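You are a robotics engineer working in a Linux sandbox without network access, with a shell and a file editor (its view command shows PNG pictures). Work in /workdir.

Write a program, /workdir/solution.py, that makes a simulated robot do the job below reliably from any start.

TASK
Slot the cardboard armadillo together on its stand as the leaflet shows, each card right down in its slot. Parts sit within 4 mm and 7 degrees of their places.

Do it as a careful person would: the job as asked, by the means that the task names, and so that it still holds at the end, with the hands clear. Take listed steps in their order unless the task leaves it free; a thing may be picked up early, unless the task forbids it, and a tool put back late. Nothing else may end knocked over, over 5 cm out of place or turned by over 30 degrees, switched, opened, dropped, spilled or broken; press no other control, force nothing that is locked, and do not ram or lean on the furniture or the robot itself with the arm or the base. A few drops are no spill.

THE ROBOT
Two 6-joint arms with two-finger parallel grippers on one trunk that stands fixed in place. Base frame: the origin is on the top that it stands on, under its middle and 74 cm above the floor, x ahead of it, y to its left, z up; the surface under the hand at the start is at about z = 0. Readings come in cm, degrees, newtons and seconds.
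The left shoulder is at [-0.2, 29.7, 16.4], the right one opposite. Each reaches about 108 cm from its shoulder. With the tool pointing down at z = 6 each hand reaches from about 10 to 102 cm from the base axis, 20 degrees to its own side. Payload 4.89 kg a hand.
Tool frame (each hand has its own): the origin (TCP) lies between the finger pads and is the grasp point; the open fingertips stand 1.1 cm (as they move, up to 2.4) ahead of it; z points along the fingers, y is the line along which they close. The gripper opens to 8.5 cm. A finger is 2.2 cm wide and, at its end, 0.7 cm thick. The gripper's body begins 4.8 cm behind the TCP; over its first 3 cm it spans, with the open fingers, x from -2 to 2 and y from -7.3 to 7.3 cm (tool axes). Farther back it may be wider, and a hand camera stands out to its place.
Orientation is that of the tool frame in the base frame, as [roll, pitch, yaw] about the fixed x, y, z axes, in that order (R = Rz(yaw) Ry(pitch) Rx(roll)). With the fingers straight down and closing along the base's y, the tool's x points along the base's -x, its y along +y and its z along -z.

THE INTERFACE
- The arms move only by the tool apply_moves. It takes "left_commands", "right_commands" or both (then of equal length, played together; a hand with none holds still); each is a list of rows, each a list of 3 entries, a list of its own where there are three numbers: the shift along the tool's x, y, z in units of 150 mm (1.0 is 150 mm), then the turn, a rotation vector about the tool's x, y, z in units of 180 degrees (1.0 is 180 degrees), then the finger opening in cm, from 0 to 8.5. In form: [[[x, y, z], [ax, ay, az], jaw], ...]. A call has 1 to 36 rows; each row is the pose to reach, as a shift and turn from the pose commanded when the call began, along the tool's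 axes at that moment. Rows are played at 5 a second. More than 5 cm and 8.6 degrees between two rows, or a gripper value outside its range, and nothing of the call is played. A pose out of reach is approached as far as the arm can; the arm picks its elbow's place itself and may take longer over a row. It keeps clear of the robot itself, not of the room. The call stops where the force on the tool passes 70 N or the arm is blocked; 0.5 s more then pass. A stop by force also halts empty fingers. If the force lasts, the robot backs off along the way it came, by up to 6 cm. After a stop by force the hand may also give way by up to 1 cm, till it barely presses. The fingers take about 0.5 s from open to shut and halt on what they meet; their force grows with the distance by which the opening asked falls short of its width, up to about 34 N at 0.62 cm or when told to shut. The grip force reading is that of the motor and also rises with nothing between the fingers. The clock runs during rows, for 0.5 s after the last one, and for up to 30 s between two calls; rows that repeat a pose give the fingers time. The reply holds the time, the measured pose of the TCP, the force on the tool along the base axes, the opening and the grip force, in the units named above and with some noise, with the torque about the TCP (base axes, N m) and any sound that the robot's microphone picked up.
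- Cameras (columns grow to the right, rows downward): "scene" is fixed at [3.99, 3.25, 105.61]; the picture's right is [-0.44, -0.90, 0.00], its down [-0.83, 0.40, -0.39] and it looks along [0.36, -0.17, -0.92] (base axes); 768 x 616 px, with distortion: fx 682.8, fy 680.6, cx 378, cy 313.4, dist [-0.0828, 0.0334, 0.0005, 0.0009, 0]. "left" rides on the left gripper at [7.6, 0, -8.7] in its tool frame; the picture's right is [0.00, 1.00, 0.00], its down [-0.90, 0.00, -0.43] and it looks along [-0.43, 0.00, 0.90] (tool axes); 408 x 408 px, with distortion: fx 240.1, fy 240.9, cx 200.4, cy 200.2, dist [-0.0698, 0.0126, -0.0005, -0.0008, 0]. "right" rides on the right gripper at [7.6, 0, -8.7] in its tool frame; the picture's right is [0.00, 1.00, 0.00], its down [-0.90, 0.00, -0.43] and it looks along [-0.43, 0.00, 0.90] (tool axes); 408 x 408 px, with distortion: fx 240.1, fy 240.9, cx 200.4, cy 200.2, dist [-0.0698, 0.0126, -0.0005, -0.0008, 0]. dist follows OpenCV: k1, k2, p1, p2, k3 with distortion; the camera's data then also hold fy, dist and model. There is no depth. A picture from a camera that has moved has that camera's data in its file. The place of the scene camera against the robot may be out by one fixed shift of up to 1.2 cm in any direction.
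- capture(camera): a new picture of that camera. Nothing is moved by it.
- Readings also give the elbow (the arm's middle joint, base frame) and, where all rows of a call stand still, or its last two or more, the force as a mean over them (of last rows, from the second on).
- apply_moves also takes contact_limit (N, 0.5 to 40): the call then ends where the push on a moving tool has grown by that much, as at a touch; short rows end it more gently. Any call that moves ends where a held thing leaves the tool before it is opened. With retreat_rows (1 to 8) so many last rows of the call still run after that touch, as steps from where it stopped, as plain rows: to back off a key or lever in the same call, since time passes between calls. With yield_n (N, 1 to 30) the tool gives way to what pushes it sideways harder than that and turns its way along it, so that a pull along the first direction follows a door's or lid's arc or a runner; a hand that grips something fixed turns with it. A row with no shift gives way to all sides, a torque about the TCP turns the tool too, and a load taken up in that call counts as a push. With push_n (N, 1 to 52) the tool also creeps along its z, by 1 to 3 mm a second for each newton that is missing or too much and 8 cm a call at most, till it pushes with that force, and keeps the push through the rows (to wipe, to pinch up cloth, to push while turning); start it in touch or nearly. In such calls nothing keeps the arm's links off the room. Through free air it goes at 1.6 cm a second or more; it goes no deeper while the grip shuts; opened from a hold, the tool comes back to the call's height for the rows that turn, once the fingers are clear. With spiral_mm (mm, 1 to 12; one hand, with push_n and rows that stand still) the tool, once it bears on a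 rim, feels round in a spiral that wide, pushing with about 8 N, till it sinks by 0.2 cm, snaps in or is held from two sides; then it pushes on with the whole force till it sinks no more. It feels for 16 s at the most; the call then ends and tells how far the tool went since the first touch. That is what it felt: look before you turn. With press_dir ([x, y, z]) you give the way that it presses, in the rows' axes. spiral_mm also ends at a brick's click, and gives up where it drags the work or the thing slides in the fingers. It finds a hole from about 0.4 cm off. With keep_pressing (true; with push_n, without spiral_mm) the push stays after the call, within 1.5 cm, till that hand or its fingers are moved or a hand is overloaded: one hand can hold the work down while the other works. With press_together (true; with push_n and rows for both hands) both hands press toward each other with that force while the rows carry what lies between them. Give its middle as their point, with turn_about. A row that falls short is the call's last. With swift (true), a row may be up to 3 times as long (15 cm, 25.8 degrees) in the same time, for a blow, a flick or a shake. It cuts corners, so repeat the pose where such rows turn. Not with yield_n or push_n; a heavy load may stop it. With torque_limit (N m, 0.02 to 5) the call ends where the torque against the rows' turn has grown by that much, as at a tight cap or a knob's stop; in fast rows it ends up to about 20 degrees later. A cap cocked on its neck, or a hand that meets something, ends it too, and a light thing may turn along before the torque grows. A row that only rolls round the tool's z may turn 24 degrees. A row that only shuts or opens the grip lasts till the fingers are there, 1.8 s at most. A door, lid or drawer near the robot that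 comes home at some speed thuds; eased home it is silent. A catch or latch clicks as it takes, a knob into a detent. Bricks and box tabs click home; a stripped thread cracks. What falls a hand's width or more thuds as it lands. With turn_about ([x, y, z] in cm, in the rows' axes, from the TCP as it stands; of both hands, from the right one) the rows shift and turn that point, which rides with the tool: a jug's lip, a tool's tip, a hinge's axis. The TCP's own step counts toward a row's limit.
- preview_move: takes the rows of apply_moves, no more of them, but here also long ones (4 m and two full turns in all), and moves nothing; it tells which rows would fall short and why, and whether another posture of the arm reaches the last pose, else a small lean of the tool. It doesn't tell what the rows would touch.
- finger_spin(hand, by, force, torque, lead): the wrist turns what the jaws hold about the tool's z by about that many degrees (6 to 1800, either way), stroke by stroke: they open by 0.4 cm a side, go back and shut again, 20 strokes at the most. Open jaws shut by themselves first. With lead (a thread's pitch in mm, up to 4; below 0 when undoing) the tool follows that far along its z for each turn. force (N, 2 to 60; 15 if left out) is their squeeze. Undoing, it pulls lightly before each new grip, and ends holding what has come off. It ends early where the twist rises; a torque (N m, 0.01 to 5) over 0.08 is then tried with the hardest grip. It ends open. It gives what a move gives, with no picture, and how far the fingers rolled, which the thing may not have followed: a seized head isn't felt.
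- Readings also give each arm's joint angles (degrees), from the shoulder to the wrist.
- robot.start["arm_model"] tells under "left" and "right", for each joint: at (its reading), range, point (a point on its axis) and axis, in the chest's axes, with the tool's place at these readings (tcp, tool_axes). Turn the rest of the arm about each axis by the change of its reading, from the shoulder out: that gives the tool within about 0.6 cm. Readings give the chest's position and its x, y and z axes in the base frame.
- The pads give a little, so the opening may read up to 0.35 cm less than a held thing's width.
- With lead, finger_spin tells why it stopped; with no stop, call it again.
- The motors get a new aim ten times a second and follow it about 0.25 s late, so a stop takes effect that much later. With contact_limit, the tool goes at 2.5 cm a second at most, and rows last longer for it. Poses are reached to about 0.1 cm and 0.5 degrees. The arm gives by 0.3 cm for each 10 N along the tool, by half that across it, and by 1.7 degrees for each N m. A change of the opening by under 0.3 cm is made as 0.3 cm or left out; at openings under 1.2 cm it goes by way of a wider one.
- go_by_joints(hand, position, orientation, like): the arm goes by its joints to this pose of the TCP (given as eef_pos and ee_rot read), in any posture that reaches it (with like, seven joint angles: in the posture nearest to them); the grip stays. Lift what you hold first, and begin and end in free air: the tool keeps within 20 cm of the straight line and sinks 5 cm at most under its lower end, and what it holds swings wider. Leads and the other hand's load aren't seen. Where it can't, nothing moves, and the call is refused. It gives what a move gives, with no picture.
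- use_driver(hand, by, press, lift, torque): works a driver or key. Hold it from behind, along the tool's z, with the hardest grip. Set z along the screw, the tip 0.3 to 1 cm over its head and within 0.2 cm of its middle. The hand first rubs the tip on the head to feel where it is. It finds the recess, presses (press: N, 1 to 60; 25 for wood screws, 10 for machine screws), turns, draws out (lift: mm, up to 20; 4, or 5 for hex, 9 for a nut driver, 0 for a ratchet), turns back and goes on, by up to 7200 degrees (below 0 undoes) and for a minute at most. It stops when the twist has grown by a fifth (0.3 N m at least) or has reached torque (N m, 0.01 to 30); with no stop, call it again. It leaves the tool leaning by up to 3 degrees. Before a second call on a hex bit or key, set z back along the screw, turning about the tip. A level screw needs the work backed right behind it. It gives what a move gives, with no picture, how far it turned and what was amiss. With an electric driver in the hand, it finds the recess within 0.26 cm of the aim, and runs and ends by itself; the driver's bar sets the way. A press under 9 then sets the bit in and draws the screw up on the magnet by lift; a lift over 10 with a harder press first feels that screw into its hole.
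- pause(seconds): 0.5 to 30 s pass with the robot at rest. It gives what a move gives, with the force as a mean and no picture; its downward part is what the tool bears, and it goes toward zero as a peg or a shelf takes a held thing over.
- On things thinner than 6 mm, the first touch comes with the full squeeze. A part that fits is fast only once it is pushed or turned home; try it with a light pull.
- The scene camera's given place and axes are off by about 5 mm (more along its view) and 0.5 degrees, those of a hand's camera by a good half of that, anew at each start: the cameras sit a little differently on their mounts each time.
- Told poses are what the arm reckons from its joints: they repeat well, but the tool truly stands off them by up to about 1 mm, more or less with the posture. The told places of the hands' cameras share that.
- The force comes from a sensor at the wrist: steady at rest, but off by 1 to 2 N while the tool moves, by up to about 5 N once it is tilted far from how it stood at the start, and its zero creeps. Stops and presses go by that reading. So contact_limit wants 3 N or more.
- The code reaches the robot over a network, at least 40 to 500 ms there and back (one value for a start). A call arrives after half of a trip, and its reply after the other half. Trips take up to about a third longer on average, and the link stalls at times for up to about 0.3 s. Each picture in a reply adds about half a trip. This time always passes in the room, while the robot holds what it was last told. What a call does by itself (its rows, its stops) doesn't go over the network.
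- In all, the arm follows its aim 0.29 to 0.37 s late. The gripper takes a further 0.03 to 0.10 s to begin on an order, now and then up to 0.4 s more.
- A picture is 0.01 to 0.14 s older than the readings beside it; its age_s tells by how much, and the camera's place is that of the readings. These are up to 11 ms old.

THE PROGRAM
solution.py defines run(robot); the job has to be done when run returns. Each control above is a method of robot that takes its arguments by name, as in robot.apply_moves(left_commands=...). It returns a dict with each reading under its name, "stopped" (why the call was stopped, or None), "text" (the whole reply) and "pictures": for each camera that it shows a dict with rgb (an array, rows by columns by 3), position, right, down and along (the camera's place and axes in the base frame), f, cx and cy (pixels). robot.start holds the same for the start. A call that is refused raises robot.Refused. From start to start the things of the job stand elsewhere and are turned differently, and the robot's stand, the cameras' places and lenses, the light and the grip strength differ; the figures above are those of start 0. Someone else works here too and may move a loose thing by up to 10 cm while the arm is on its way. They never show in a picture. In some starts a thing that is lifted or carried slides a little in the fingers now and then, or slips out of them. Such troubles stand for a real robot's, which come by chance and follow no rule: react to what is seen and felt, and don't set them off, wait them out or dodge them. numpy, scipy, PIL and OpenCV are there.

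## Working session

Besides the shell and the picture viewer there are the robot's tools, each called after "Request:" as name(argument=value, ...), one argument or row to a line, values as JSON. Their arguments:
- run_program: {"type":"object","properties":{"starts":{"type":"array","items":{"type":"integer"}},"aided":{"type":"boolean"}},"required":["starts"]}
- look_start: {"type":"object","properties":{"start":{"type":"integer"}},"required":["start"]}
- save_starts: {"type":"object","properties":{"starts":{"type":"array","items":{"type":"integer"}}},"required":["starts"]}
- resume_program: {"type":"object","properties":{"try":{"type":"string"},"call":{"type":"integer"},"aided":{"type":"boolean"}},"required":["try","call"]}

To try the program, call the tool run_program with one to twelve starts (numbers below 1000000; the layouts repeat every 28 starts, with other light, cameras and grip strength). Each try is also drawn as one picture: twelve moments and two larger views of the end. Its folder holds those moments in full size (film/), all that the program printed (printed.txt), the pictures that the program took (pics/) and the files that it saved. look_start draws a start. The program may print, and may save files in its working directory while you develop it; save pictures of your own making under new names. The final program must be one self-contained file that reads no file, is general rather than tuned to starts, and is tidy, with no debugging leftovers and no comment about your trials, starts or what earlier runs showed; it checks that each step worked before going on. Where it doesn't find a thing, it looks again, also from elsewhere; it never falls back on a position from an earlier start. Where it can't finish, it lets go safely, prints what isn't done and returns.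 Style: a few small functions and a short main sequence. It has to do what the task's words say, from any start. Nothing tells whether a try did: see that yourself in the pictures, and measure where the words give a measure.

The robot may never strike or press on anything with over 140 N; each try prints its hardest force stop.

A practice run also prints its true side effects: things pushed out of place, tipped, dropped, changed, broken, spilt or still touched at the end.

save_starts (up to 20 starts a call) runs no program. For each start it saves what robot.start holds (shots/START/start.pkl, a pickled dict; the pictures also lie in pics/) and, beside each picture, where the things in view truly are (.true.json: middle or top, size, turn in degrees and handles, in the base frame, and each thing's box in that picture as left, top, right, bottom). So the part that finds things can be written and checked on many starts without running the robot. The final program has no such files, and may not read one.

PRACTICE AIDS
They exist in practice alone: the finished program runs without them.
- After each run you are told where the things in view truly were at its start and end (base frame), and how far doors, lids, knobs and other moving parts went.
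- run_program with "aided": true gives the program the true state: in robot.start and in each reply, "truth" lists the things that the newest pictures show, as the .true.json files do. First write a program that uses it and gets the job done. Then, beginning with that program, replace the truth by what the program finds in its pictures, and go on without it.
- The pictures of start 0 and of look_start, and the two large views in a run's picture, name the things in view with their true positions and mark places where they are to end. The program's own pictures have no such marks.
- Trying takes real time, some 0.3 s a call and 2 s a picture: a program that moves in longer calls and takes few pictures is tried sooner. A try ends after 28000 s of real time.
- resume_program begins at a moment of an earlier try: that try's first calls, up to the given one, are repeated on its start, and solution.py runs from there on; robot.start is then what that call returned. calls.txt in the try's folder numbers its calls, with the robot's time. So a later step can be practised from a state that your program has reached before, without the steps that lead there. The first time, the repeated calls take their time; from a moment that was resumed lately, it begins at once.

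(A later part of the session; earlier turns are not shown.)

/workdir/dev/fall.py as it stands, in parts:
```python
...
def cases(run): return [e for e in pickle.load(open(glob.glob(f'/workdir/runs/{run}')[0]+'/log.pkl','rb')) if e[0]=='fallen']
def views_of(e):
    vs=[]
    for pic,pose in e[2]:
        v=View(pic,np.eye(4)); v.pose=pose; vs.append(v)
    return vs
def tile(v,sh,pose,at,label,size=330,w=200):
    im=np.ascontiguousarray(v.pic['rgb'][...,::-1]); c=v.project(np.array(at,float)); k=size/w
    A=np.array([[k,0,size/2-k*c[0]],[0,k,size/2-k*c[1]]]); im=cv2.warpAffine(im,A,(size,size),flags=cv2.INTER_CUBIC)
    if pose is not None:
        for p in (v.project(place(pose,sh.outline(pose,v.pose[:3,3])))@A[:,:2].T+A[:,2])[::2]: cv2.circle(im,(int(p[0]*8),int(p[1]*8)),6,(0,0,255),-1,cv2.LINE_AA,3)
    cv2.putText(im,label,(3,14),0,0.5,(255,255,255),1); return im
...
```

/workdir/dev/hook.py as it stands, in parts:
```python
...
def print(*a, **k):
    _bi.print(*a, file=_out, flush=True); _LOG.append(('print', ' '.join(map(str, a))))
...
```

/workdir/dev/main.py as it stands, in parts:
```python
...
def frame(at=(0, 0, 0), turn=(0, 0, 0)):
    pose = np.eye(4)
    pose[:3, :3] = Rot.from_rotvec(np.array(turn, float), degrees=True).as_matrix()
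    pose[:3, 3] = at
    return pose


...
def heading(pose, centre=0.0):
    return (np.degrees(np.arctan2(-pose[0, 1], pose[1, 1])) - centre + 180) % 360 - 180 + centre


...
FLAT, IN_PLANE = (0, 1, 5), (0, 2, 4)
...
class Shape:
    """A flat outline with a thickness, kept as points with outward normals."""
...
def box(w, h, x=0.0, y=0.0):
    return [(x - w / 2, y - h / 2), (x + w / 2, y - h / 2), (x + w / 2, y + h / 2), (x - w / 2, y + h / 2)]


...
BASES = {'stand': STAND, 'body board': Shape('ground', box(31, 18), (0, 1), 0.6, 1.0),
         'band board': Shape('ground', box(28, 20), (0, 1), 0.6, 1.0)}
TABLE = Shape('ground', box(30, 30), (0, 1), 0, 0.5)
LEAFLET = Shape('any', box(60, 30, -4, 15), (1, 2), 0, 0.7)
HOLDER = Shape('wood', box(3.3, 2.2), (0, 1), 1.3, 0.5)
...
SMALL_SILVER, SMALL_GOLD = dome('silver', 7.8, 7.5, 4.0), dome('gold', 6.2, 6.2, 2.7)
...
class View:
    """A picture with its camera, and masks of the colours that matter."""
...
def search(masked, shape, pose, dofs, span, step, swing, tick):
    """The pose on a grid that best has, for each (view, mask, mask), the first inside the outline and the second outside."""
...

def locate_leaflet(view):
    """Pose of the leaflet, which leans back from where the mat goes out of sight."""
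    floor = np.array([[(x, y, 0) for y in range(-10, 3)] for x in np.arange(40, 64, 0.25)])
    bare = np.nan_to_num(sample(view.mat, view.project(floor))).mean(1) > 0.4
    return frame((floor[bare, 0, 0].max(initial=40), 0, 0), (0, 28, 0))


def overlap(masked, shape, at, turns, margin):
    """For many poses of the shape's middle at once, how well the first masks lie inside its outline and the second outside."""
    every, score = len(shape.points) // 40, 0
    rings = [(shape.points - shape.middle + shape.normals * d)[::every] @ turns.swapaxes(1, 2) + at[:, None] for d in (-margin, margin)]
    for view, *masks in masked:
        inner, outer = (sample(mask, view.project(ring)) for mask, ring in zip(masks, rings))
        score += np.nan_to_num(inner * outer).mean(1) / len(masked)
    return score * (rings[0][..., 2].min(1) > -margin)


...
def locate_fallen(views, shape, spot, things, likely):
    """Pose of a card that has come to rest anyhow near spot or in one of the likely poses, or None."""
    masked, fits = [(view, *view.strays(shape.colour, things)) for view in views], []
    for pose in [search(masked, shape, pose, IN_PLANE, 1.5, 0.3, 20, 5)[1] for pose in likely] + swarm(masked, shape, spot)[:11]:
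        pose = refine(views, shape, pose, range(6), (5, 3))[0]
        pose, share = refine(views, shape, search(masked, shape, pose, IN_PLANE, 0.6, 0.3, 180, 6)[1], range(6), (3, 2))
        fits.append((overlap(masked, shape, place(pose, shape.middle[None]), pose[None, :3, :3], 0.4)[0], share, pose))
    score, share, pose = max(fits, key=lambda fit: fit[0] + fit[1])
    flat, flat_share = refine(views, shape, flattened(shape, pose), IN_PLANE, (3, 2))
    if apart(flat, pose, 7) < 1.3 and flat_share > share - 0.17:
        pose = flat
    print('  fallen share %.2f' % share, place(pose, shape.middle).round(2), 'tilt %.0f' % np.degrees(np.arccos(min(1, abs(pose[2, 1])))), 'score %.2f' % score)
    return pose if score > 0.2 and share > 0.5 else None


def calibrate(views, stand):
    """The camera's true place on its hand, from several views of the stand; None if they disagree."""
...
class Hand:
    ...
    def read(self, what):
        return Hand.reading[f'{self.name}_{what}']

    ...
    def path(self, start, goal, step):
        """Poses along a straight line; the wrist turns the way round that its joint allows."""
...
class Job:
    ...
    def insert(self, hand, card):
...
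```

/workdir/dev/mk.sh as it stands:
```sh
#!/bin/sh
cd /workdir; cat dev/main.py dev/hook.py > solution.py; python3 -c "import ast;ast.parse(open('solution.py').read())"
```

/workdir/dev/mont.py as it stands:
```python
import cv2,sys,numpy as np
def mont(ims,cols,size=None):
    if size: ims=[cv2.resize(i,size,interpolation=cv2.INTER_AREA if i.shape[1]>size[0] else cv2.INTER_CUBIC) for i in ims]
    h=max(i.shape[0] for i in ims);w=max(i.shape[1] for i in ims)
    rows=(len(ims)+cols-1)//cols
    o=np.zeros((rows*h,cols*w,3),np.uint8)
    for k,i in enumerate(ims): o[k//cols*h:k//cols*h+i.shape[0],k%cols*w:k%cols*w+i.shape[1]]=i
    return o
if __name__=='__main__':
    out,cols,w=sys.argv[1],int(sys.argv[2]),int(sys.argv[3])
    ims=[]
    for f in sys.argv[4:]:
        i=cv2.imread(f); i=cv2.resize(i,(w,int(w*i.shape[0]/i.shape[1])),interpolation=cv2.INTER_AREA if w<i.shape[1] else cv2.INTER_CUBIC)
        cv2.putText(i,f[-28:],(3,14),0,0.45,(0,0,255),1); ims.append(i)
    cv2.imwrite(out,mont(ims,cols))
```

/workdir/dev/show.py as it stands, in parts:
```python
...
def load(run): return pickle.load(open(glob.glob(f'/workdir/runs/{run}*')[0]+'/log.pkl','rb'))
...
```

View /workdir/view/a.png

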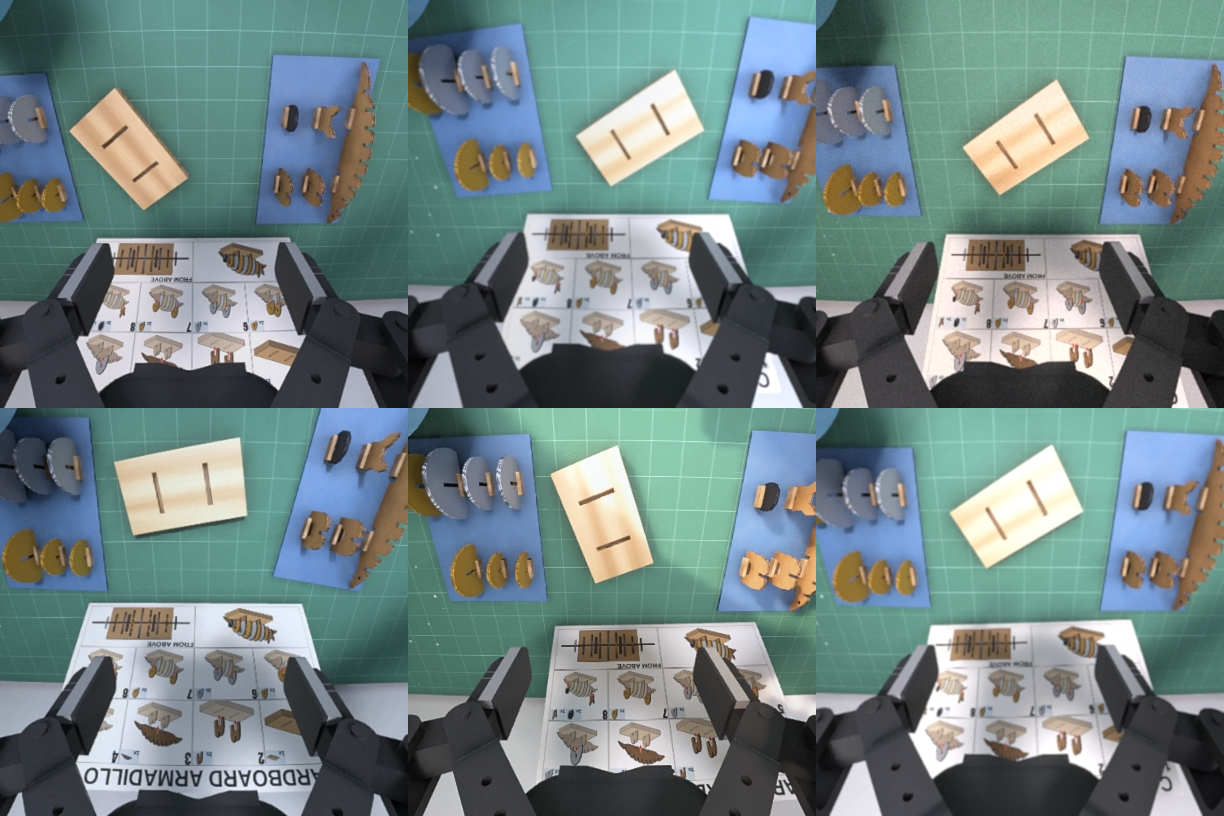

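```bash
cd /workdir; cp dev/main.py dev/main_v4.py; python3 - <<'E'
import re
s=open('/workdir/dev/main.py').read()
old=s[s.index('def locate_leaflet(view):'):s.index('def overlap(')]
new='''def locate_leaflet(view):
    """Pose of the leaflet, which leans back from its foot on the mat."""
    return search([(view, 1 - view.ground, view.mat)], FOOT, frame((52, -4, 0)), FLAT, 16, 0.5, 2, 2)[1] @ frame(turn=(0, 28, 0))


'''
s=s.replace(old,new)
s=s.replace("LEAFLET = Shape('any', box(60, 30, -4, 15), (1, 2), 0, 0.7)","LEAFLET, FOOT = Shape('any', box(44, 30, 0, 15), (1, 2), 0, 0.7), Shape('any', box(2, 42, 1), (0, 1), 0, 0.5)")
open('/workdir/dev/main.py','w').write(s)
E
python3 - <<'E'
import sys; sys.path.insert(0,'/workdir/dev')
from show import *
for d in sorted(glob.glob('/workdir/runs/02[2-6]*')):
    try: L=pickle.load(open(d+'/log.pkl','rb'))
    except Exception as e: continue
    c=[e for e in L if e[0]=='call' and e[1]=='capture' and e[4][1]=='survey']
    if not c: continue
    c=c[0]
    t=[t for e in L if e[0]=='call' for t in e[3].get('truth',[]) if 'leaflet' in t['name']][0]
    p=locate_leaflet(View(c[3]['pictures']['left'],np.eye(4)))
    print(d[14:],(p[:2,3]-t['centre'][:2]+(9.65,0)).round(1),round(heading(p)-t['yaw']-90,1),end=' | ')
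E
```

```text
022_start10 [-0.1 -0.4] 0.0 | 022_start14 [-0.3 -0.5] 0.0 | 022_start21 [ 0.7 -1. ] 0.0 | 022_start24 [0.2 1. ] 0.0 | 022_start6 [-0.2 -0.3] 0.0 | 022_start9 [-0.3 -0.5] 0.0 | 023_start11 [-0.2  0.1] 0.0 | 023_start15 [-0.8  0. ] 0.0 | 023_start17 [ 0.1 -0.2] 0.0 | 023_start20 [ 0.2 -0.6] 0.0 | 023_start23 [ 0.2 -0.5] 0.0 | 023_start25 [-0.3 -1. ] 0.0 | 023_start27 [-0.3 -1.3] 0.0 | 023_start9 [-0.3 -0.5] 0.0 | 026_start10 [-0.1 -0.4] 0.0 | 026_start14 [-0.3  0.5] 0.0 | 026_start18 [0.1 1. ] 0.0 | 026_start21 [ 0.7 -1. ] 0.0 | 026_start26 [ 0.1 -0.5] 1.0 | 026_start6 [-0.2 -0.3] 0.0 | 
```

```bash
cd /workdir; python3 - <<'E'
s=open('/workdir/dev/main.py').read()
s=s.replace("box(44, 30, 0, 15)","box(45, 30, 0, 15)")
s=s.replace("return pose if score > 0.2 and share > 0.5 else None\n\n\ndef calibrate","return pose if score > 0.2 and share > max(0.5, 0.9 - score) else None\n\n\ndef calibrate")
open('/workdir/dev/main.py','w').write(s)
E
python3 - <<'E'
import sys; sys.path.insert(0,'/workdir/dev')
from fall import *
C=cases('026_start6'); ims=[]
for e in C[4:6]:
    T=[((BASES[n] if n in BASES else getattr(M,n)),p if n!='LEAFLET' else frame((0,-3,0))@p) for n,p in e[4]]
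    vs=views_of(e); print(e[3]); p=locate_fallen(vs,SMALL_GOLD,e[3],T,e[5])
    ims+=[tile(v,SMALL_GOLD,p,(59.4,-28,0),'') for v in vs]
cv2.imwrite('/workdir/view/a.png',mont(ims,4))
E
```

```text
[ 42.45 -30.87]
  fallen share 0.72 [ 59.69 -27.37   0.25] tilt 0 score 0.42
[ 46 -25]
  fallen share 0.79 [ 59.71 -27.36   0.25] tilt 0 score 0.41
```

View /workdir/view/a.png

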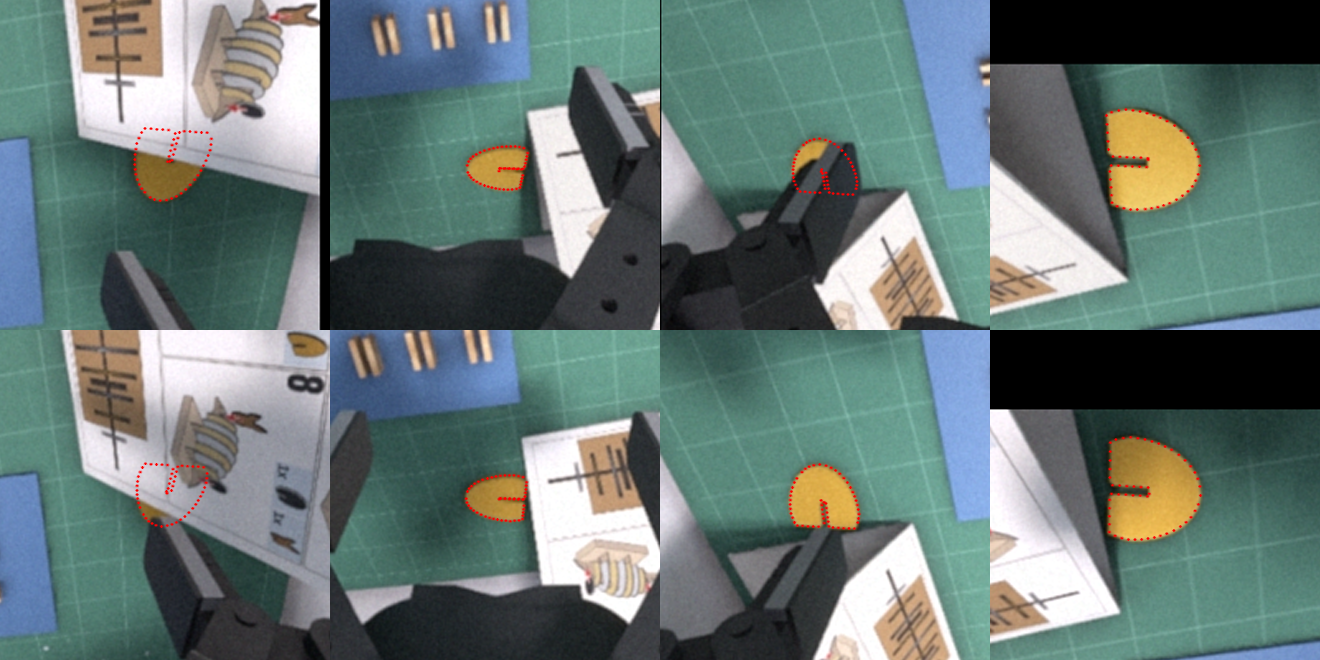

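```bash
cd /workdir; for s in 14 18 21; do grep -A12 "^tail ring" runs/026_start$s/out.txt | grep -v locate; done;  grep -A14 "^first small silver" runs/026_start18/out.txt; cat dev/seatdbg.py; grep -h -A10 "^tail ring" runs/023*/out.txt | grep "tail\|seat"
```

```text
tail ring left lean 0
  held share 0.68 [0.09 0.05] -0.5
  body share 0.90 [0.   0.02] 0.29
  seat [0.02 0.01 0.77] True
  seat [ 0.03  0.04 -0.1 ] False
  press -0.18 False
ear card right lean 0
  held share 0.69 [0.09 0.02] 0.4
  body share 0.84 [-0.    0.04] -0.0
  seat [ 0.07 -0.07 -0.1 ] False
tail ring left lean 0
  held share 0.72 [0.09 0.04] -0.8
  body share 0.97 [0.   0.11] 0.1
  seat [ 0.04 -0.04  0.77] True
  seat [-0.02  0.04 -0.08] False
  press -0.19 False
ear card right lean 0
  held share 0.69 [0.08 0.08] 0.0
   NOTE _dropping_play heard: thud
DROP find [ 38.1 -10.3  26.4]
ear card: it slipped out of the fingers
tail ring left lean 0
  held share 0.72 [0.1  0.04] -1.5
  body share 0.91 [0.   0.12] -0.18
  seat [-0.05 -0.01  0.77] True
  seat [-0.01  0.06 -0.12] False
  press -0.25 False
ear card right lean -15
  held share 0.78 [ 0.07 -0.01] -0.1
  body share 0.76 [-0.    0.04] -0.78
  seat [ 0.05  0.04 -0.06] True
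first small silver band left lean 0
  held share 0.82 [ 0.1 -0.2] -0.6
  locate 172 score 0.50 share 0.77 [-0.02  0.03] -0.22
  body share 0.85 [0.   0.02] -0.06
  seat [-0.02 -0.04  4.04] True
  seat [0.02 0.02 4.05] True
  seat [ 0.01 -0.07  4.05] True
  seat [ 0.19 -0.01  4.03] True
  seat [-0.22 -0.05 -0.02] False
  press -0.09 False
  locate 96 score 0.73 share 0.77 [-0.04  0.04] 0.29
second small silver band right lean 0
  held share 0.89 [ 0.35 -0.17] -2.3
  locate 172 score 0.42 share 0.72 [ 0.02 -0.01] 0.25
  body share 0.74 [-0.   -0.01] -0.22
"""seatdbg.py RUN 'name' from to : card against the body, by truth"""
import sys; sys.path.insert(0,'/workdir/dev')
from show import *
L=pickle.load(open(f'/workdir/runs/{sys.argv[1]}/log.pkl','rb')); n=0
for e in L:
    on=int(sys.argv[3])<=n<=int(sys.argv[4])
    if e[0]=='print' and on: print('    |',e[1][:100])
    if e[0]!='call': continue
    n+=1; r=e[3]
    if not on or e[1]!='apply_moves': continue
    B=[t for t in r['truth'] if 'body card' in t['name']]; S=[t for t in r['truth'] if 'stand' in t['name']]; h=[k for k in e[2] if 'commands' in k][0].split('_')[0]
    if not B: continue
    F=frame(B[0]['centre'],(0,0,B[0]['yaw']))
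    print(n,[x for x in e[4] if x not in('play','<genexpr>','move')][0],h[0],'F',(np.array(r[h+'_contact_force'])@F[:3,:3]).round(0),'body',B[0]['centre'],B[0]['yaw'],B[0]['tilt'],'stand',[t['centre'][:2] for t in S],[(place(inv(F),np.array(t['centre'])).round(2),t['tilt'],(t['yaw']-B[0]['yaw']+90)%180-90) for t in r['truth'] if sys.argv[2] in t['name']])
tail ring left lean 0
  seat [ 0.02  0.05 -0.02] True
tail ring left lean 0
  seat [-0.01  0.03  0.78] True
  seat [ 0.08  0.07 -0.09] False
tail ring right lean 0
  seat [ 0.03  0.   -0.15] False
tail ring right lean 0
  seat [-0.04 -0.04 -0.08] True
tail ring left lean 0
  seat [-0.02  0.03 -0.04] True
tail ring left lean 0
  seat [-0.04 -0.02  0.35] True
tail ring left lean 0
  seat [ 0.05 -0.03  1.  ] True
  seat [0.01 0.15 0.9 ] True
  seat [ 0.01 -0.13  0.95] True
  seat [ 0.12 -0.03  0.91] True
  seat [-0.09  0.03  0.85] True
  seat [-0.01  0.27  0.64] True
tail ring: it is not right down in its slot
  seat [-0.08  0.03 -0.09] False
```

```bash
cd /workdir; sh dev/mk.sh
```

```text
(no output)
```

Request:
run_program(
  starts=[11,25,27,22,24,7,19,36,40,33],
  aided=true,
)

```text
start 11: the program ran to its end; ended at 1265 s after 526 calls; force stops 0; side effects: none; picture: runs/027_start11/film.png
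truly, at the start (base frame, cm): slotted stand middle [35.5, -7.3, 1.2], turned -109.0 degrees; leg card middle [39.0, 15.0, 4.0], turned -90.0 degrees; leg card middle [39.0, 9.5, 4.0], turned -90.0 degrees; small gold band middle [41.0, -32.8, 3.7], turned -91.0 degrees; small silver band middle [26.8, -37.3, 4.4], turned -91.0 degrees; large gold band middle [40.7, -42.4, 4.8], turned -91.0 degrees; large silver band middle [26.7, -42.1, 5.0], turned -91.0 degrees; large gold band middle [26.6, -46.8, 4.8], turned -91.0 degrees; small silver band middle [27.0, -32.5, 4.4], turned -91.0 degrees; small gold band middle [40.8, -37.6, 3.7], turned -91.0 degrees; ear card middle [27.0, 15.0, 3.9], turned -90.0 degrees; black tail ring middle [27.0, 9.5, 2.9], turned -90.0 degrees; long body card middle [32.9, 21.0, 4.3], turned -180.0 degrees; armadillo leaflet middle [61.4, -14.1, 13.3], turned -90.0 degrees; yellow duster middle [24.2, -72.8, 1.5], its own corners [[33.6, -79.1, 0.1], [30.9, -64.0, 2.0], [14.4, -68.0, 0.1], [21.9, -83.4, 0.1]], 30% lying open; body board middle [33.0, 15.0, 1.0], turned -90.0 degrees
truly, at the end (base frame, cm): slotted stand middle [36.3, -5.8, 1.2], turned -108.0 degrees; leg card middle [35.2, -9.6, 4.4], turned -108.0 degrees; leg card middle [37.5, -2.2, 4.4], turned -108.0 degrees; small gold band middle [31.6, -29.1, 3.5], turned -56.0 degrees; small silver band middle [39.6, -39.0, 6.4], turned -49.0 degrees; large gold band middle [38.1, -36.8, 5.8], turned -53.0 degrees; large silver band middle [36.7, -34.8, 5.2], turned -53.0 degrees; large gold band middle [35.1, -32.8, 4.6], turned -52.0 degrees; small silver band middle [33.4, -30.8, 4.0], turned -54.0 degrees; small gold band middle [21.3, -4.8, 0.3], turned -115.0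 degrees; ear card middle [27.0, 15.0, 3.9], turned -90.0 degrees; black tail ring middle [27.0, 9.5, 2.9], turned -90.0 degrees; long body card middle [35.7, -35.3, 5.4], turned 127.0 degrees; red painting t-shirt middle [31.9, 48.7, 3.2], its own corners (two of the hem, then the upper outer ends) [[31.4, 56.6, 0.1], [32.4, 49.4, 0.1], [22.1, 43.8, 0.1], [39.6, 54.2, 0.1]], the middle of its top edge [29.7, 40.4, 0.5], 21% lying open; band board middle [33.8, -39.9, 1.0], turned -91.0 degrees; yellow duster middle [24.2, -72.8, 1.5], its own corners [[33.6, -79.1, 0.1], [30.9, -64.0, 2.0], [14.4, -68.0, 0.1], [21.9, -83.4, 0.1]], 30% lying open

start 25: the program ran to its end; ended at 925 s after 406 calls; force stops 0; side effects: none; picture: runs/027_start25/film.png
truly, at the start (base frame, cm): slotted stand middle [29.6, -6.6, 1.2], turned -140.0 degrees; leg card middle [33.8, 19.7, 4.0], turned -95.0 degrees; leg card middle [33.4, 14.2, 4.0], turned -95.0 degrees; small gold band middle [35.6, -24.9, 3.7], turned -83.0 degrees; small silver band middle [22.3, -31.5, 4.4], turned -83.0 degrees; large gold band middle [36.8, -34.4, 4.8], turned -83.0 degrees; large silver band middle [22.9, -36.2, 5.0], turned -83.0 degrees; large gold band middle [23.5, -41.0, 4.8], turned -83.0 degrees; small silver band middle [21.7, -26.7, 4.4], turned -83.0 degrees; small gold band middle [36.2, -29.7, 3.7], turned -83.0 degrees; ear card middle [21.9, 20.7, 3.9], turned -95.0 degrees; black tail ring middle [21.4, 15.2, 2.9], turned -95.0 degrees; long body card middle [28.2, 26.2, 4.3], turned 175.0 degrees; armadillo leaflet middle [56.0, -7.0, 13.3], turned -90.0 degrees; band board middle [29.6, -33.0, 1.0], turned -83.0 degrees; body board middle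 [27.8, 20.2, 1.0], turned -95.0 degrees
truly, at the end (base frame, cm): slotted stand middle [29.5, -6.6, 1.2], turned -140.0 degrees; leg card middle [26.5, -9.1, 4.4], turned -140.0 degrees; leg card middle [32.5, -4.1, 4.4], turned -140.0 degrees; small gold band middle [35.4, -1.6, 8.7], turned -140.0 degrees; small silver band middle [25.5, -9.9, 9.1], turned -140.0 degrees; large gold band middle [31.5, -4.9, 9.3], turned -140.0 degrees; large silver band middle [29.5, -6.6, 9.3], turned -140.0 degrees; large gold band middle [27.4, -8.3, 9.3], turned -141.0 degrees; small silver band middle [33.4, -3.3, 9.1], turned -141.0 degrees; small gold band middle [23.5, -11.6, 8.7], turned -140.0 degrees; ear card middle [37.5, 0.1, 9.1], turned -140.0 degrees; black tail ring middle [21.4, -13.3, 7.5], turned -140.0 degrees; long body card middle [29.4, -6.7, 8.3], turned -140.0 degrees; red painting t-shirt middle [26.9, 53.7, 3.2], its own corners (two of the hem, then the upper outer ends) [[26.4, 61.6, 0.1], [27.4, 54.4, 0.1], [17.1, 48.8, 0.1], [34.6, 59.2, 0.1]], the middle of its top edge [24.7, 45.4, 0.5], 21% lying open; band board middle [29.6, -32.9, 1.0], turned -83.0 degrees; yellow duster middle [19.2, -67.8, 1.5], its own corners [[28.6, -74.1, 0.1], [25.9, -59.0, 2.0], [9.4, -63.0, 0.1], [16.9, -78.4, 0.1]], 30% lying open

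start 27: the program ran to its end; ended at 762 s after 320 calls; force stops 0; side effects: ar band2 is still touched; picture: runs/027_start27/film.png
truly, at the start (base frame, cm): slotted stand middle [34.5, -10.8, 1.2], turned -6.0 degrees; leg card middle [44.0, 20.0, 4.0], turned -90.0 degrees; leg card middle [44.0, 14.5, 4.0], turned -90.0 degrees; small gold band middle [46.6, -28.0, 3.7], turned -91.0 degrees; small silver band middle [32.5, -32.4, 4.4], turned -91.0 degrees; large gold band middle [46.4, -37.6, 4.8], turned -91.0 degrees; large silver band middle [32.4, -37.2, 5.0], turned -91.0 degrees; large gold band middle [32.3, -42.0, 4.8], turned -91.0 degrees; small silver band middle [32.7, -27.6, 4.4], turned -91.0 degrees; small gold band middle [46.5, -32.8, 3.7], turned -91.0 degrees; ear card middle [32.0, 20.0, 3.9], turned -90.0 degrees; black tail ring middle [32.0, 14.5, 2.9], turned -90.0 degrees; long body card middle [37.9, 26.0, 4.3], turned 180.0 degrees; armadillo leaflet middle [65.0, -7.7, 13.3], turned -90.0 degrees; band board middle [39.5, -35.0, 1.0], turned -91.0 degrees; body board middle [38.0, 20.0, 1.0], turned -90.0 degrees
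truly, at the end (base frame, cm): slotted stand middle [34.5, -10.8, 1.2], turned -6.0 degrees; leg card middle [30.6, -10.4, 4.4], turned 174.0 degrees; leg card middle [38.3, -11.2, 4.4], turned 174.0 degrees; small gold band middle [46.7, -27.9, 3.7], turned -91.0 degrees; small silver band middle [32.5, -32.4, 4.4], turned -92.0 degrees; large gold band middle [37.3, -52.3, 31.4], turned -90.0 degrees; large silver band middle [36.2, -49.8, 26.6], turned -90.0 degrees; large gold band middle [32.3, -42.0, 4.8], turned -91.0 degrees; small silver band middle [32.7, -27.6, 4.4], turned -92.0 degrees; small gold band middle [46.5, -32.7, 3.7], turned -91.0 degrees; ear card middle [32.0, 20.0, 3.9], turned -90.0 degrees; black tail ring middle [32.0, 14.5, 2.9], turned -90.0 degrees; long body card middle [36.2, -49.7, 25.5], turned 90.0 degrees; red painting t-shirt middle [36.9, 53.7, 3.2], its own corners (two of the hem, then the upper outer ends) [[36.4, 61.6, 0.1], [37.4, 54.4, 0.1], [27.1, 48.8, 0.1], [44.6, 59.2, 0.1]], the middle of its top edge [34.7, 45.4, 0.5], 21% lying open; yellow duster middle [29.2, -67.8, 1.5], its own corners [[38.6, -74.1, 0.1], [35.9, -59.1, 2.0], [19.4, -63.0, 0.1], [26.9, -78.4, 0.1]], 30% lying open; band board middle [39.5, -34.9, 1.0], turned -91.0 degrees

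start 22: the program ran to its end; ended at 882 s after 419 calls; force stops 0; side effects: none; picture: runs/027_start22/film.png
truly, at the start (base frame, cm): slotted stand middle [34.3, -0.5, 1.2], turned -88.0 degrees; leg card middle [44.0, 30.0, 4.0], turned -90.0 degrees; leg card middle [44.0, 24.5, 4.0], turned -90.0 degrees; small gold band middle [46.4, -17.5, 3.7], turned -92.0 degrees; small silver band middle [32.3, -21.9, 4.4], turned -92.0 degrees; large gold band middle [46.2, -27.1, 4.8], turned -92.0 degrees; large silver band middle [32.2, -26.7, 5.0], turned -92.0 degrees; large gold band middle [32.1, -31.5, 4.8], turned -92.0 degrees; small silver band middle [32.4, -17.1, 4.4], turned -92.0 degrees; small gold band middle [46.3, -22.3, 3.7], turned -92.0 degrees; ear card middle [32.0, 30.0, 3.9], turned -90.0 degrees; black tail ring middle [32.0, 24.5, 2.9], turned -90.0 degrees; long body card middle [37.9, 36.0, 4.3], turned -180.0 degrees; armadillo leaflet middle [66.4, 0.5, 13.3], turned -89.0 degrees; band board middle [39.2, -24.5, 1.0], turned -92.0 degrees; body board middle [38.0, 30.0, 1.0], turned -90.0 degrees
truly, at the end (base frame, cm): slotted stand middle [34.3, -0.6, 1.2], turned -88.0 degrees; leg card middle [34.2, 3.3, 4.4], turned -88.0 degrees; leg card middle [34.4, -4.4, 4.4], turned -88.0 degrees; small gold band middle [34.1, 7.2, 8.7], turned -92.0 degrees; small silver band middle [34.5, -5.8, 9.1], turned -89.0 degrees; large gold band middle [34.4, -3.2, 9.3], turned -88.0 degrees; large silver band middle [34.3, -0.5, 9.3], turned -88.0 degrees; large gold band middle [34.2, 2.0, 9.3], turned -88.0 degrees; small silver band middle [34.1, 4.7, 9.2], turned -88.0 degrees; small gold band middle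 [34.5, -8.4, 8.7], turned -88.0 degrees; ear card middle [34.6, -11.1, 9.1], turned -88.0 degrees; black tail ring middle [34.0, 10.0, 7.5], turned -88.0 degrees; long body card middle [34.3, -0.5, 8.3], turned 92.0 degrees; red painting t-shirt middle [36.9, 63.7, 3.2], its own corners (two of the hem, then the upper outer ends) [[36.4, 71.6, 0.1], [37.4, 64.4, 0.1], [27.1, 58.8, 0.1], [44.6, 69.2, 0.1]], the middle of its top edge [34.7, 55.4, 0.5], 21% lying open; yellow duster middle [29.2, -57.8, 1.5], its own corners [[38.6, -64.1, 0.1], [35.9, -49.0, 2.0], [19.4, -53.0, 0.1], [26.9, -68.4, 0.1]], 30% lying open; body board middle [38.0, 30.0, 1.0], turned -90.0 degrees

start 24: the program ran to its end; ended at 915 s after 428 calls; force stops 0; side effects: none; picture: runs/027_start24/film.png
truly, at the start (base frame, cm): slotted stand middle [28.9, -6.1, 1.2], turned -124.0 degrees; leg card middle [34.0, 20.0, 4.0], turned -90.0 degrees; leg card middle [34.0, 14.5, 4.0], turned -90.0 degrees; small gold band middle [36.3, -25.2, 3.7], turned -90.0 degrees; small silver band middle [22.3, -30.0, 4.4], turned -90.0 degrees; large gold band middle [36.3, -34.8, 4.8], turned -90.0 degrees; large silver band middle [22.3, -34.8, 5.0], turned -90.0 degrees; large gold band middle [22.3, -39.6, 4.8], turned -90.0 degrees; small silver band middle [22.3, -25.2, 4.4], turned -90.0 degrees; small gold band middle [36.3, -30.0, 3.7], turned -90.0 degrees; ear card middle [22.0, 20.0, 3.9], turned -90.0 degrees; black tail ring middle [22.0, 14.5, 2.9], turned -90.0 degrees; long body card middle [27.9, 26.0, 4.3], turned -180.0 degrees; armadillo leaflet middle [56.0, -7.0, 13.3], turned -90.0 degrees; band board middle [29.3, -32.4, 1.0], turned -90.0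 degrees; body board middle [28.0, 20.0, 1.0], turned -90.0 degrees
truly, at the end (base frame, cm): slotted stand middle [28.9, -6.1, 1.2], turned -123.0 degrees; leg card middle [26.8, -9.4, 4.4], turned -123.0 degrees; leg card middle [31.1, -2.9, 4.4], turned -124.0 degrees; small gold band middle [33.3, 0.3, 8.7], turned -124.0 degrees; small silver band middle [26.1, -10.5, 9.1], turned -124.0 degrees; large gold band middle [27.5, -8.3, 9.3], turned -124.0 degrees; large silver band middle [29.0, -6.2, 9.3], turned -123.0 degrees; large gold band middle [30.4, -4.0, 9.3], turned -123.0 degrees; small silver band middle [31.9, -1.8, 9.1], turned -123.0 degrees; small gold band middle [24.7, -12.7, 8.7], turned -124.0 degrees; ear card middle [23.2, -14.9, 9.1], turned -124.0 degrees; black tail ring middle [34.8, 2.6, 7.5], turned -124.0 degrees; long body card middle [29.0, -6.1, 8.3], turned 56.0 degrees; band board middle [29.3, -32.6, 1.0], turned -90.0 degrees; yellow duster middle [19.2, -67.8, 1.5], its own corners [[28.6, -74.1, 0.1], [25.9, -59.0, 2.0], [9.4, -63.0, 0.1], [16.9, -78.4, 0.1]], 30% lying open

start 7: the program ran to its end; ended at 848 s after 388 calls; force stops 0; side effects: none; picture: runs/027_start7/film.png
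truly, at the start (base frame, cm): slotted stand middle [35.9, 2.1, 1.2], turned -174.0 degrees; leg card middle [38.7, 23.4, 4.0], turned -92.0 degrees; leg card middle [38.5, 17.9, 4.0], turned -92.0 degrees; small gold band middle [40.5, -24.3, 3.7], turned -95.0 degrees; small silver band middle [26.1, -27.8, 4.4], turned -95.0 degrees; large gold band middle [39.7, -33.9, 4.8], turned -95.0 degrees; large silver band middle [25.7, -32.6, 5.0], turned -95.0 degrees; large gold band middle [25.3, -37.4, 4.8], turned -95.0 degrees; small silver band middle [26.6, -23.1, 4.4], turned -95.0 degrees; small gold band middle [40.1, -29.1, 3.7], turned -95.0 degrees; ear card middle [26.7, 23.8, 3.9], turned -92.0 degrees; black tail ring middle [26.6, 18.3, 2.9], turned -92.0 degrees; long body card middle [32.8, 29.6, 4.3], turned 178.0 degrees; armadillo leaflet middle [60.2, 2.3, 13.3], turned -91.0 degrees; band board middle [32.9, -30.9, 1.0], turned -95.0 degrees; body board middle [32.7, 23.6, 1.0], turned -92.0 degrees
truly, at the end (base frame, cm): slotted stand middle [36.0, 2.2, 1.2], turned -174.0 degrees; leg card middle [39.9, 2.6, 4.4], turned -174.0 degrees; small gold band middle [43.8, 3.0, 8.7], turned -174.0 degrees; small silver band middle [30.8, 1.7, 9.1], turned 6.0 degrees; large gold band middle [38.6, 2.5, 9.3], turned 6.0 degrees; large silver band middle [36.0, 2.2, 9.3], turned 6.0 degrees; large gold band middle [33.4, 1.9, 9.3], turned 7.0 degrees; small silver band middle [41.1, 2.8, 9.1], turned -175.0 degrees; small gold band middle [28.2, 1.4, 8.7], turned 5.0 degrees; ear card middle [46.4, 3.3, 9.1], turned -169.0 degrees; long body card middle [35.9, 2.2, 8.3], turned -174.0 degrees; red painting t-shirt middle [31.9, 58.7, 3.2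], its own corners (two of the hem, then the upper outer ends) [[31.4, 66.6, 0.1], [32.4, 59.4, 0.1], [22.1, 53.8, 0.1], [39.6, 64.2, 0.1]], the middle of its top edge [29.7, 50.4, 0.5], 21% lying open; yellow duster middle [24.2, -62.8, 1.5], its own corners [[33.6, -69.1, 0.1], [30.9, -54.0, 2.0], [14.4, -58.0, 0.1], [21.9, -73.4, 0.1]], 30% lying open; band board middle [32.9, -30.9, 1.0], turned -95.0 degrees; body board middle [32.7, 23.6, 1.0], turned -92.0 degrees

start 19: the program ran to its end; ended at 926 s after 394 calls; force stops 0; side effects: none; picture: runs/027_start19/film.png
truly, at the start (base frame, cm): slotted stand middle [29.5, -4.2, 1.2], turned 161.0 degrees; leg card middle [39.0, 25.0, 4.0], turned -90.0 degrees; leg card middle [39.0, 19.5, 4.0], turned -90.0 degrees; small gold band middle [40.2, -22.3, 3.7], turned -93.0 degrees; small silver band middle [25.9, -26.3, 4.4], turned -93.0 degrees; large gold band middle [39.6, -31.9, 4.8], turned -93.0 degrees; large silver band middle [25.6, -31.1, 5.0], turned -93.0 degrees; large gold band middle [25.3, -35.9, 4.8], turned -93.0 degrees; small silver band middle [26.2, -21.5, 4.4], turned -93.0 degrees; small gold band middle [39.9, -27.1, 3.7], turned -93.0 degrees; ear card middle [27.0, 25.0, 3.9], turned -90.0 degrees; black tail ring middle [27.0, 19.5, 2.9], turned -90.0 degrees; long body card middle [32.9, 31.0, 4.3], turned -180.0 degrees; armadillo leaflet middle [61.0, -2.0, 13.3], turned -90.0 degrees; body board middle [33.0, 25.0, 1.0], turned -90.0 degrees; band board middle [32.7, -29.1, 1.0], turned -93.0 degrees
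truly, at the end (base frame, cm): slotted stand middle [29.5, -4.2, 1.2], turned 161.0 degrees; small gold band middle [22.1, -1.6, 8.7], turned 161.0 degrees; small silver band middle [34.5, -5.8, 9.1], turned -19.0 degrees; large gold band middle [32.0, -4.9, 9.3], turned -19.0 degrees; large silver band middle [29.5, -4.1, 9.3], turned -19.0 degrees; large gold band middle [27.1, -3.3, 9.3], turned -18.0 degrees; small silver band middle [24.6, -2.5, 9.1], turned 163.0 degrees; small gold band middle [36.9, -6.6, 8.7], turned -18.0 degrees; ear card middle [39.5, -7.4, 9.1], turned -16.0 degrees; black tail ring middle [19.5, -0.8, 7.5], turned 162.0 degrees; long body card middle [29.4, -4.1, 8.3], turned 161.0 degrees; red painting t-shirt middle [31.9, 58.7, 3.2], its own corners (two of the hem, then the upper outer ends) [[31.4, 66.6, 0.1], [32.4, 59.4, 0.1], [22.1, 53.8, 0.1], [39.6, 64.2, 0.1]], the middle of its top edge [29.7, 50.4, 0.5], 21% lying open; yellow duster middle [24.2, -62.8, 1.5], its own corners [[33.6, -69.1, 0.1], [30.9, -54.0, 2.0], [14.4, -58.0, 0.1], [21.9, -73.4, 0.1]], 30% lying open; band board middle [32.7, -29.1, 1.0], turned -93.0 degrees; body board middle [33.0, 24.9, 1.0], turned -90.0 degrees

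start 36: the program ran to its end; ended at 885 s after 387 calls; force stops 0; side effects: none; picture: runs/027_start36/film.png
truly, at the start (base frame, cm): slotted stand middle [39.3, -11.6, 1.2], turned -19.0 degrees; leg card middle [43.6, 15.5, 4.0], turned -93.0 degrees; leg card middle [43.4, 10.0, 4.0], turned -93.0 degrees; small gold band middle [44.7, -26.1, 3.7], turned -88.0 degrees; small silver band middle [30.9, -31.4, 4.4], turned -88.0 degrees; large gold band middle [45.0, -35.7, 4.8], turned -88.0 degrees; large silver band middle [31.0, -36.2, 5.0], turned -88.0 degrees; large gold band middle [31.2, -41.0, 4.8], turned -88.0 degrees; small silver band middle [30.7, -26.6, 4.4], turned -88.0 degrees; small gold band middle [44.9, -30.9, 3.7], turned -88.0 degrees; ear card middle [31.6, 16.0, 3.9], turned -93.0 degrees; black tail ring middle [31.4, 10.5, 2.9], turned -93.0 degrees; long body card middle [37.8, 21.7, 4.3], turned 177.0 degrees; armadillo leaflet middle [66.2, -7.7, 13.3], turned -89.0 degrees; band board middle [37.9, -33.6, 1.0], turned -88.0 degrees; body board middle [37.6, 15.7, 1.0], turned -93.0 degrees
truly, at the end (base frame, cm): slotted stand middle [39.3, -11.6, 1.2], turned -19.0 degrees; leg card middle [43.0, -12.9, 4.4], turned 161.0 degrees; small gold band middle [31.9, -9.1, 8.7], turned 161.0 degrees; small silver band middle [44.2, -13.4, 9.1], turned -20.0 degrees; large gold band middle [41.7, -12.5, 9.3], turned -20.0 degrees; large silver band middle [39.3, -11.7, 9.3], turned -20.0 degrees; large gold band middle [36.8, -10.8, 9.3], turned -19.0 degrees; small silver band middle [34.4, -9.9, 9.1], turned 160.0 degrees; small gold band middle [46.7, -14.2, 8.7], turned -19.0 degrees;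 ear card middle [49.2, -15.1, 9.1], turned -19.0 degrees; black tail ring middle [29.3, -8.2, 7.5], turned 161.0 degrees; long body card middle [39.2, -11.6, 8.3], turned 161.0 degrees; yellow duster middle [29.2, -67.8, 1.5], its own corners [[38.6, -74.1, 0.1], [35.9, -59.0, 2.0], [19.4, -63.0, 0.1], [26.9, -78.4, 0.1]], 30% lying open; band board middle [37.9, -33.6, 1.0], turned -88.0 degrees

start 40: the program ran to its end; ended at 909 s after 400 calls; force stops 0; side effects: none; picture: runs/027_start40/film.png
truly, at the start (base frame, cm): slotted stand middle [29.3, -3.9, 1.2], turned 37.0 degrees; leg card middle [39.0, 25.0, 4.0], turned -90.0 degrees; leg card middle [39.0, 19.5, 4.0], turned -90.0 degrees; small gold band middle [42.5, -22.3, 3.7], turned -90.0 degrees; small silver band middle [28.5, -27.1, 4.4], turned -90.0 degrees; large gold band middle [42.5, -31.9, 4.8], turned -90.0 degrees; large silver band middle [28.5, -31.9, 5.0], turned -90.0 degrees; large gold band middle [28.5, -36.7, 4.8], turned -90.0 degrees; small silver band middle [28.5, -22.3, 4.4], turned -90.0 degrees; small gold band middle [42.5, -27.1, 3.7], turned -90.0 degrees; ear card middle [27.0, 25.0, 3.9], turned -90.0 degrees; black tail ring middle [27.0, 19.5, 2.9], turned -90.0 degrees; long body card middle [32.9, 31.0, 4.3], turned -180.0 degrees; armadillo leaflet middle [61.2, -2.6, 13.3], turned -91.0 degrees; band board middle [35.5, -29.5, 1.0], turned -90.0 degrees; body board middle [33.0, 25.0, 1.0], turned -90.0 degrees
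truly, at the end (base frame, cm): slotted stand middle [29.2, -3.8, 1.2], turned 36.0 degrees; leg card middle [26.1, -6.1, 4.4], turned -144.0 degrees; leg card middle [32.4, -1.5, 4.4], turned -144.0 degrees; small gold band middle [35.6, 0.7, 8.7], turned -144.0 degrees; small silver band middle [25.0, -6.8, 9.1], turned -144.0 degrees; large gold band middle [31.4, -2.3, 9.3], turned -144.0 degrees; large silver band middle [29.2, -3.8, 9.3], turned -145.0 degrees; large gold band middle [27.1, -5.3, 9.3], turned -144.0 degrees; small silver band middle [33.5, -0.8, 9.1], turned -145.0 degrees; small gold band middle [22.9, -8.4, 8.7], turned -144.0 degrees; ear card middle [37.8, 2.3, 9.1], turned -141.0 degrees; black tail ring middle [20.7, -9.9, 7.5], turned -144.0 degrees; long body card middle [29.2, -3.9, 8.3], turned -144.0 degrees; red painting t-shirt middle [31.9, 58.7, 3.2], its own corners (two of the hem, then the upper outer ends) [[31.4, 66.6, 0.1], [32.4, 59.4, 0.1], [22.1, 53.8, 0.1], [39.6, 64.2, 0.1]], the middle of its top edge [29.7, 50.4, 0.5], 21% lying open; yellow duster middle [24.2, -62.8, 1.5], its own corners [[33.6, -69.1, 0.1], [30.9, -54.0, 2.0], [14.4, -58.0, 0.1], [21.9, -73.4, 0.1]], 30% lying open; band board middle [35.5, -29.6, 1.0], turned -90.0 degrees

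start 33: the program ran to its end; ended at 856 s after 389 calls; force stops 0; side effects: none; picture: runs/027_start33/film.png
truly, at the start (base frame, cm): slotted stand middle [41.9, -0.7, 1.2], turned -33.0 degrees; leg card middle [43.9, 29.7, 4.0], turned -89.0 degrees; leg card middle [44.0, 24.2, 4.0], turned -89.0 degrees; small gold band middle [47.4, -19.1, 3.7], turned -96.0 degrees; small silver band middle [33.0, -22.5, 4.4], turned -96.0 degrees; large gold band middle [46.5, -28.6, 4.8], turned -96.0 degrees; large silver band middle [32.5, -27.3, 5.0], turned -96.0 degrees; large gold band middle [32.1, -32.0, 4.8], turned -96.0 degrees; small silver band middle [33.5, -17.7, 4.4], turned -96.0 degrees; small gold band middle [46.9, -23.8, 3.7], turned -96.0 degrees; ear card middle [31.9, 29.5, 3.9], turned -89.0 degrees; black tail ring middle [32.0, 24.0, 2.9], turned -89.0 degrees; long body card middle [37.7, 35.6, 4.3], turned -179.0 degrees; armadillo leaflet middle [66.0, 3.8, 13.3], turned -89.0 degrees; body board middle [37.9, 29.6, 1.0], turned -89.0 degrees; band board middle [39.7, -25.5, 1.0], turned -96.0 degrees
truly, at the end (base frame, cm): slotted stand middle [42.0, -0.7, 1.2], turned -33.0 degrees; leg card middle [38.7, 1.4, 4.4], turned 147.0 degrees; small gold band middle [35.5, 3.6, 8.7], turned 147.0 degrees; small silver band middle [46.4, -3.5, 9.1], turned -34.0 degrees; large gold band middle [44.2, -2.1, 9.3], turned -34.0 degrees; large silver band middle [42.0, -0.7, 9.3], turned -34.0 degrees; large gold band middle [39.8, 0.7, 9.3], turned -33.0 degrees; small silver band middle [37.7, 2.1, 9.1], turned 147.0 degrees; small gold band middle [48.5, -5.0, 8.7], turned -34.0 degrees; ear card middle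 [50.8, -6.4, 9.1], turned -33.0 degrees; black tail ring middle [33.2, 5.1, 7.5], turned 147.0 degrees; long body card middle [41.9, -0.6, 8.3], turned 147.0 degrees; red painting t-shirt middle [36.9, 63.7, 3.2], its own corners (two of the hem, then the upper outer ends) [[36.4, 71.6, 0.1], [37.4, 64.4, 0.1], [27.1, 58.8, 0.1], [44.6, 69.2, 0.1]], the middle of its top edge [34.7, 55.4, 0.5], 21% lying open; yellow duster middle [29.2, -57.8, 1.5], its own corners [[38.6, -64.1, 0.1], [35.9, -49.0, 2.0], [19.4, -53.0, 0.1], [26.9, -68.4, 0.1]], 30% lying open; body board middle [37.9, 29.6, 1.0], turned -89.0 degrees; band board middle [39.7, -25.6, 1.0], turned -95.0 degrees
```

```bash
cd /workdir; python3 dev/drep.py 027 | grep -v "^ [A-Z]*[lr] @[0-9]* ok$"; python3 dev/slides.py 027 | head -80
```

```text
== 027_start7
== 027_start11
 SLCl @73 B1.1 S ok
 FLGBr @152 <reach@165> F0.87(42,-42,3.9 t90) p285:0rF ok
 SLGBr @196 ok <reach@219>
 SSSBr @254 ok <reach@282>
 SSGBr @316 B3.0 B3.0 B3.0 B3.0 B3.0 B3.0 B3.0 <it does not go into its slot> H0.39,0.33,-0.39,-5.0 H0.38,0.41,-0.39,-6.1 H0.32,-0.0,-0.38,0.6 <it cannot be made out in the hand> H0.4,0.39,-0.38,-5.6 H0.41,3.11,3.17,-94.9 H0.41,-1.33,0.17,-92.8 <it cannot be made out in the hand> H0.38,0.3,-0.39,-3.8 H0.38,3.2,3.19,-92.8 H0.34,-0.03,-0.29,2.8 <it cannot be made out in the hand> H0.42,0.32,-0.39,-4.3 H0.46,0.31,-0.37,-3.9 H0.46,0.27,-0.41,-3.5 <it cannot be made out in the hand> H0.47,-0.04,0.02,5.6 H0.9,0.41,-0.4,-5.4 <the right hand cannot get there> H0.88,-0.38,0.23,5.2 <the right hand cannot get there> <the right hand cannot get there> H0.64,-0.11,0.18,4.0 <the right hand cannot get there> <the left fingers found no card> <the left fingers found no card> <the left fingers found no card> <the left fingers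 found no card> <the left fingers found no card> <the left fingers found no card> <the left fingers found no card> <ll gold band, tail ring, ear card.> <  lay [23.2 -5.2] -45>
== 027_start19
 SSGBr @298 B1.4 B1.2 B1.0 B0.3 ok
== 027_start22
 FSSBl @204 B4.1 B4.1 B4.1 B4.1 B4.1 B4.1 B4.1 <it does not go into its slot> H0.71,0.67,-0.42,-7.5 B1.2 ok
 FSGBl @296 B1.3 ok
== 027_start24
 SLCl @73 B1.2 S ok
 FSSBl @208 F0.77(23,-25,3.5 t89) p298:4lF ok
 SSSBr @274 B4.2 ok
== 027_start25
 TRr @334 B0.7 ok
 ECl @367 H0.84,0.58,-2.93,-0.1 <bad bite> <  lay [24.1  6. ] 0> ok
== 027_start27
 SLCl @73 B1.4 S ok
 FLGBr @152 H0.87,0.41,-1.72,-0.2 <bad bite> <  lay [33.6  3. ] 0> B5.3 B5.3 B5.3 B5.2 B5.3 B5.2 B5.2 <it does not go into its slot> H0.61,0.17,-0.27,-2.4 <the body card is not where it was> H0.62,0.02,-0.01,0.1 <the body card is not where it was> H0.5,-0.02,0.1,0.5 <the body card is not where it was> H0.63,0.03,-0.11,-0.5 <the body card is not where it was> H0.61,-0.0,0.0,-0.1 <the body card is not where it was> H0.52,-0.01,0.16,0.4 <the body card is not where it was> H0.62,-0.01,-0.15,-0.4 <the body card is not where it was> H0.6,0.03,0.01,-0.3 <the body card is not where it was> H0.61,-0.04,-0.01,0.5 <the body card is not where it was> H0.62,0.05,0.02,-0.3 <the body card is not where it was> H0.59,-0.04,-0.01,0.3 <the body card is not where it was> H0.62,0.04,-0.01,-0.4 <the body card is not where it was> H0.61,0.0,0.01,-0.0 <the body card is not where it was> H0.61,-0.04,0.01,0.4 <the body card is not where it was> <d could not be fitted. Not fitted: first large gold band, second large gold band, first small silver band, second small silver band, first small gold band, second small gold band, tail ring, ear card.> <  lay [25.   1.3] 0>
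== 027_start33
 TRl @328 B0.7 ok
== 027_start36
== 027_start40
 SLCl @73 B1.1 S ok
 BCl @100 H0.8,-0.01,-1.94,0.2 <bad bite> <  lay [32.2 12.1] 0> H0.81,-0.01,-0.89,0.4 ok
 FLGBr @164 B-0.5 ok
027_start11
   156 large gold band SLID [-0.41  0.03  2.52] t=327 ['lift', 'pick']
   157 large gold band LOST ['lift', 'pick']
   326 small gold band SLID [-0.06  0.03  0.24] t=719 ['find', 'insert']
   347 small gold band SLID [-0.04 -0.09  0.2 ] t=754 ['go_home', 'withdraw']
   410 slotted stand MOVED [0.6 1.2 0.2] ['find', 'insert']
   410 small gold band SLID [ 0.08  0.03 -0.25] t=940 ['find', 'insert']
027_start19
   308 small gold band SLID [-0.07  0.01  0.26] t=716 ['find', 'insert']
027_start22
   214 small silver band SLID [-0.04 -0.09  0.29] t=430 ['find', 'insert']
   235 small silver band SLID [-0.06 -0.03  0.35] t=467 ['go_home', 'withdraw']
027_start24
   212 small silver band LOST ['lift', 'pick']
   284 small silver band SLID [-0.02  0.07  0.33] t=586 ['find', 'insert']
   374 black tail ring SLID [0.04 0.05 0.27] t=787 ['lift', 'pick']
027_start25
   340 black tail ring SLID [-0.16  0.14  0.06] t=762 ['inspect', 'advance']
   371 ear card SLID [-0.48  0.07  3.02] t=834 ['lift', 'pick']
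027_start27
   156 large gold band SLID [-0.3  -0.01  1.91] t=346 ['lift', 'pick']
   174 large gold band SLID [-0.1   0.05  0.32] t=399 ['find', 'insert']
027_start33
027_start36
027_start40
   104 long body card SLID [0.01 0.03 2.02] t=221 ['lift', 'pick']
   117 long body card SLID [-0.06 -0.05  0.62] t=254 ['go_home', 'withdraw']
   118 long body card SLID [0.01 0.05 0.44] t=257 ['inspect', 'advance']
   179 large gold band SLID [-0.    0.04 -0.59] t=395 ['push_down', 'lower']
027_start7
   188 large gold band SLID [ 0.01 -0.08  0.23] t=381 ['find', 'insert']
```

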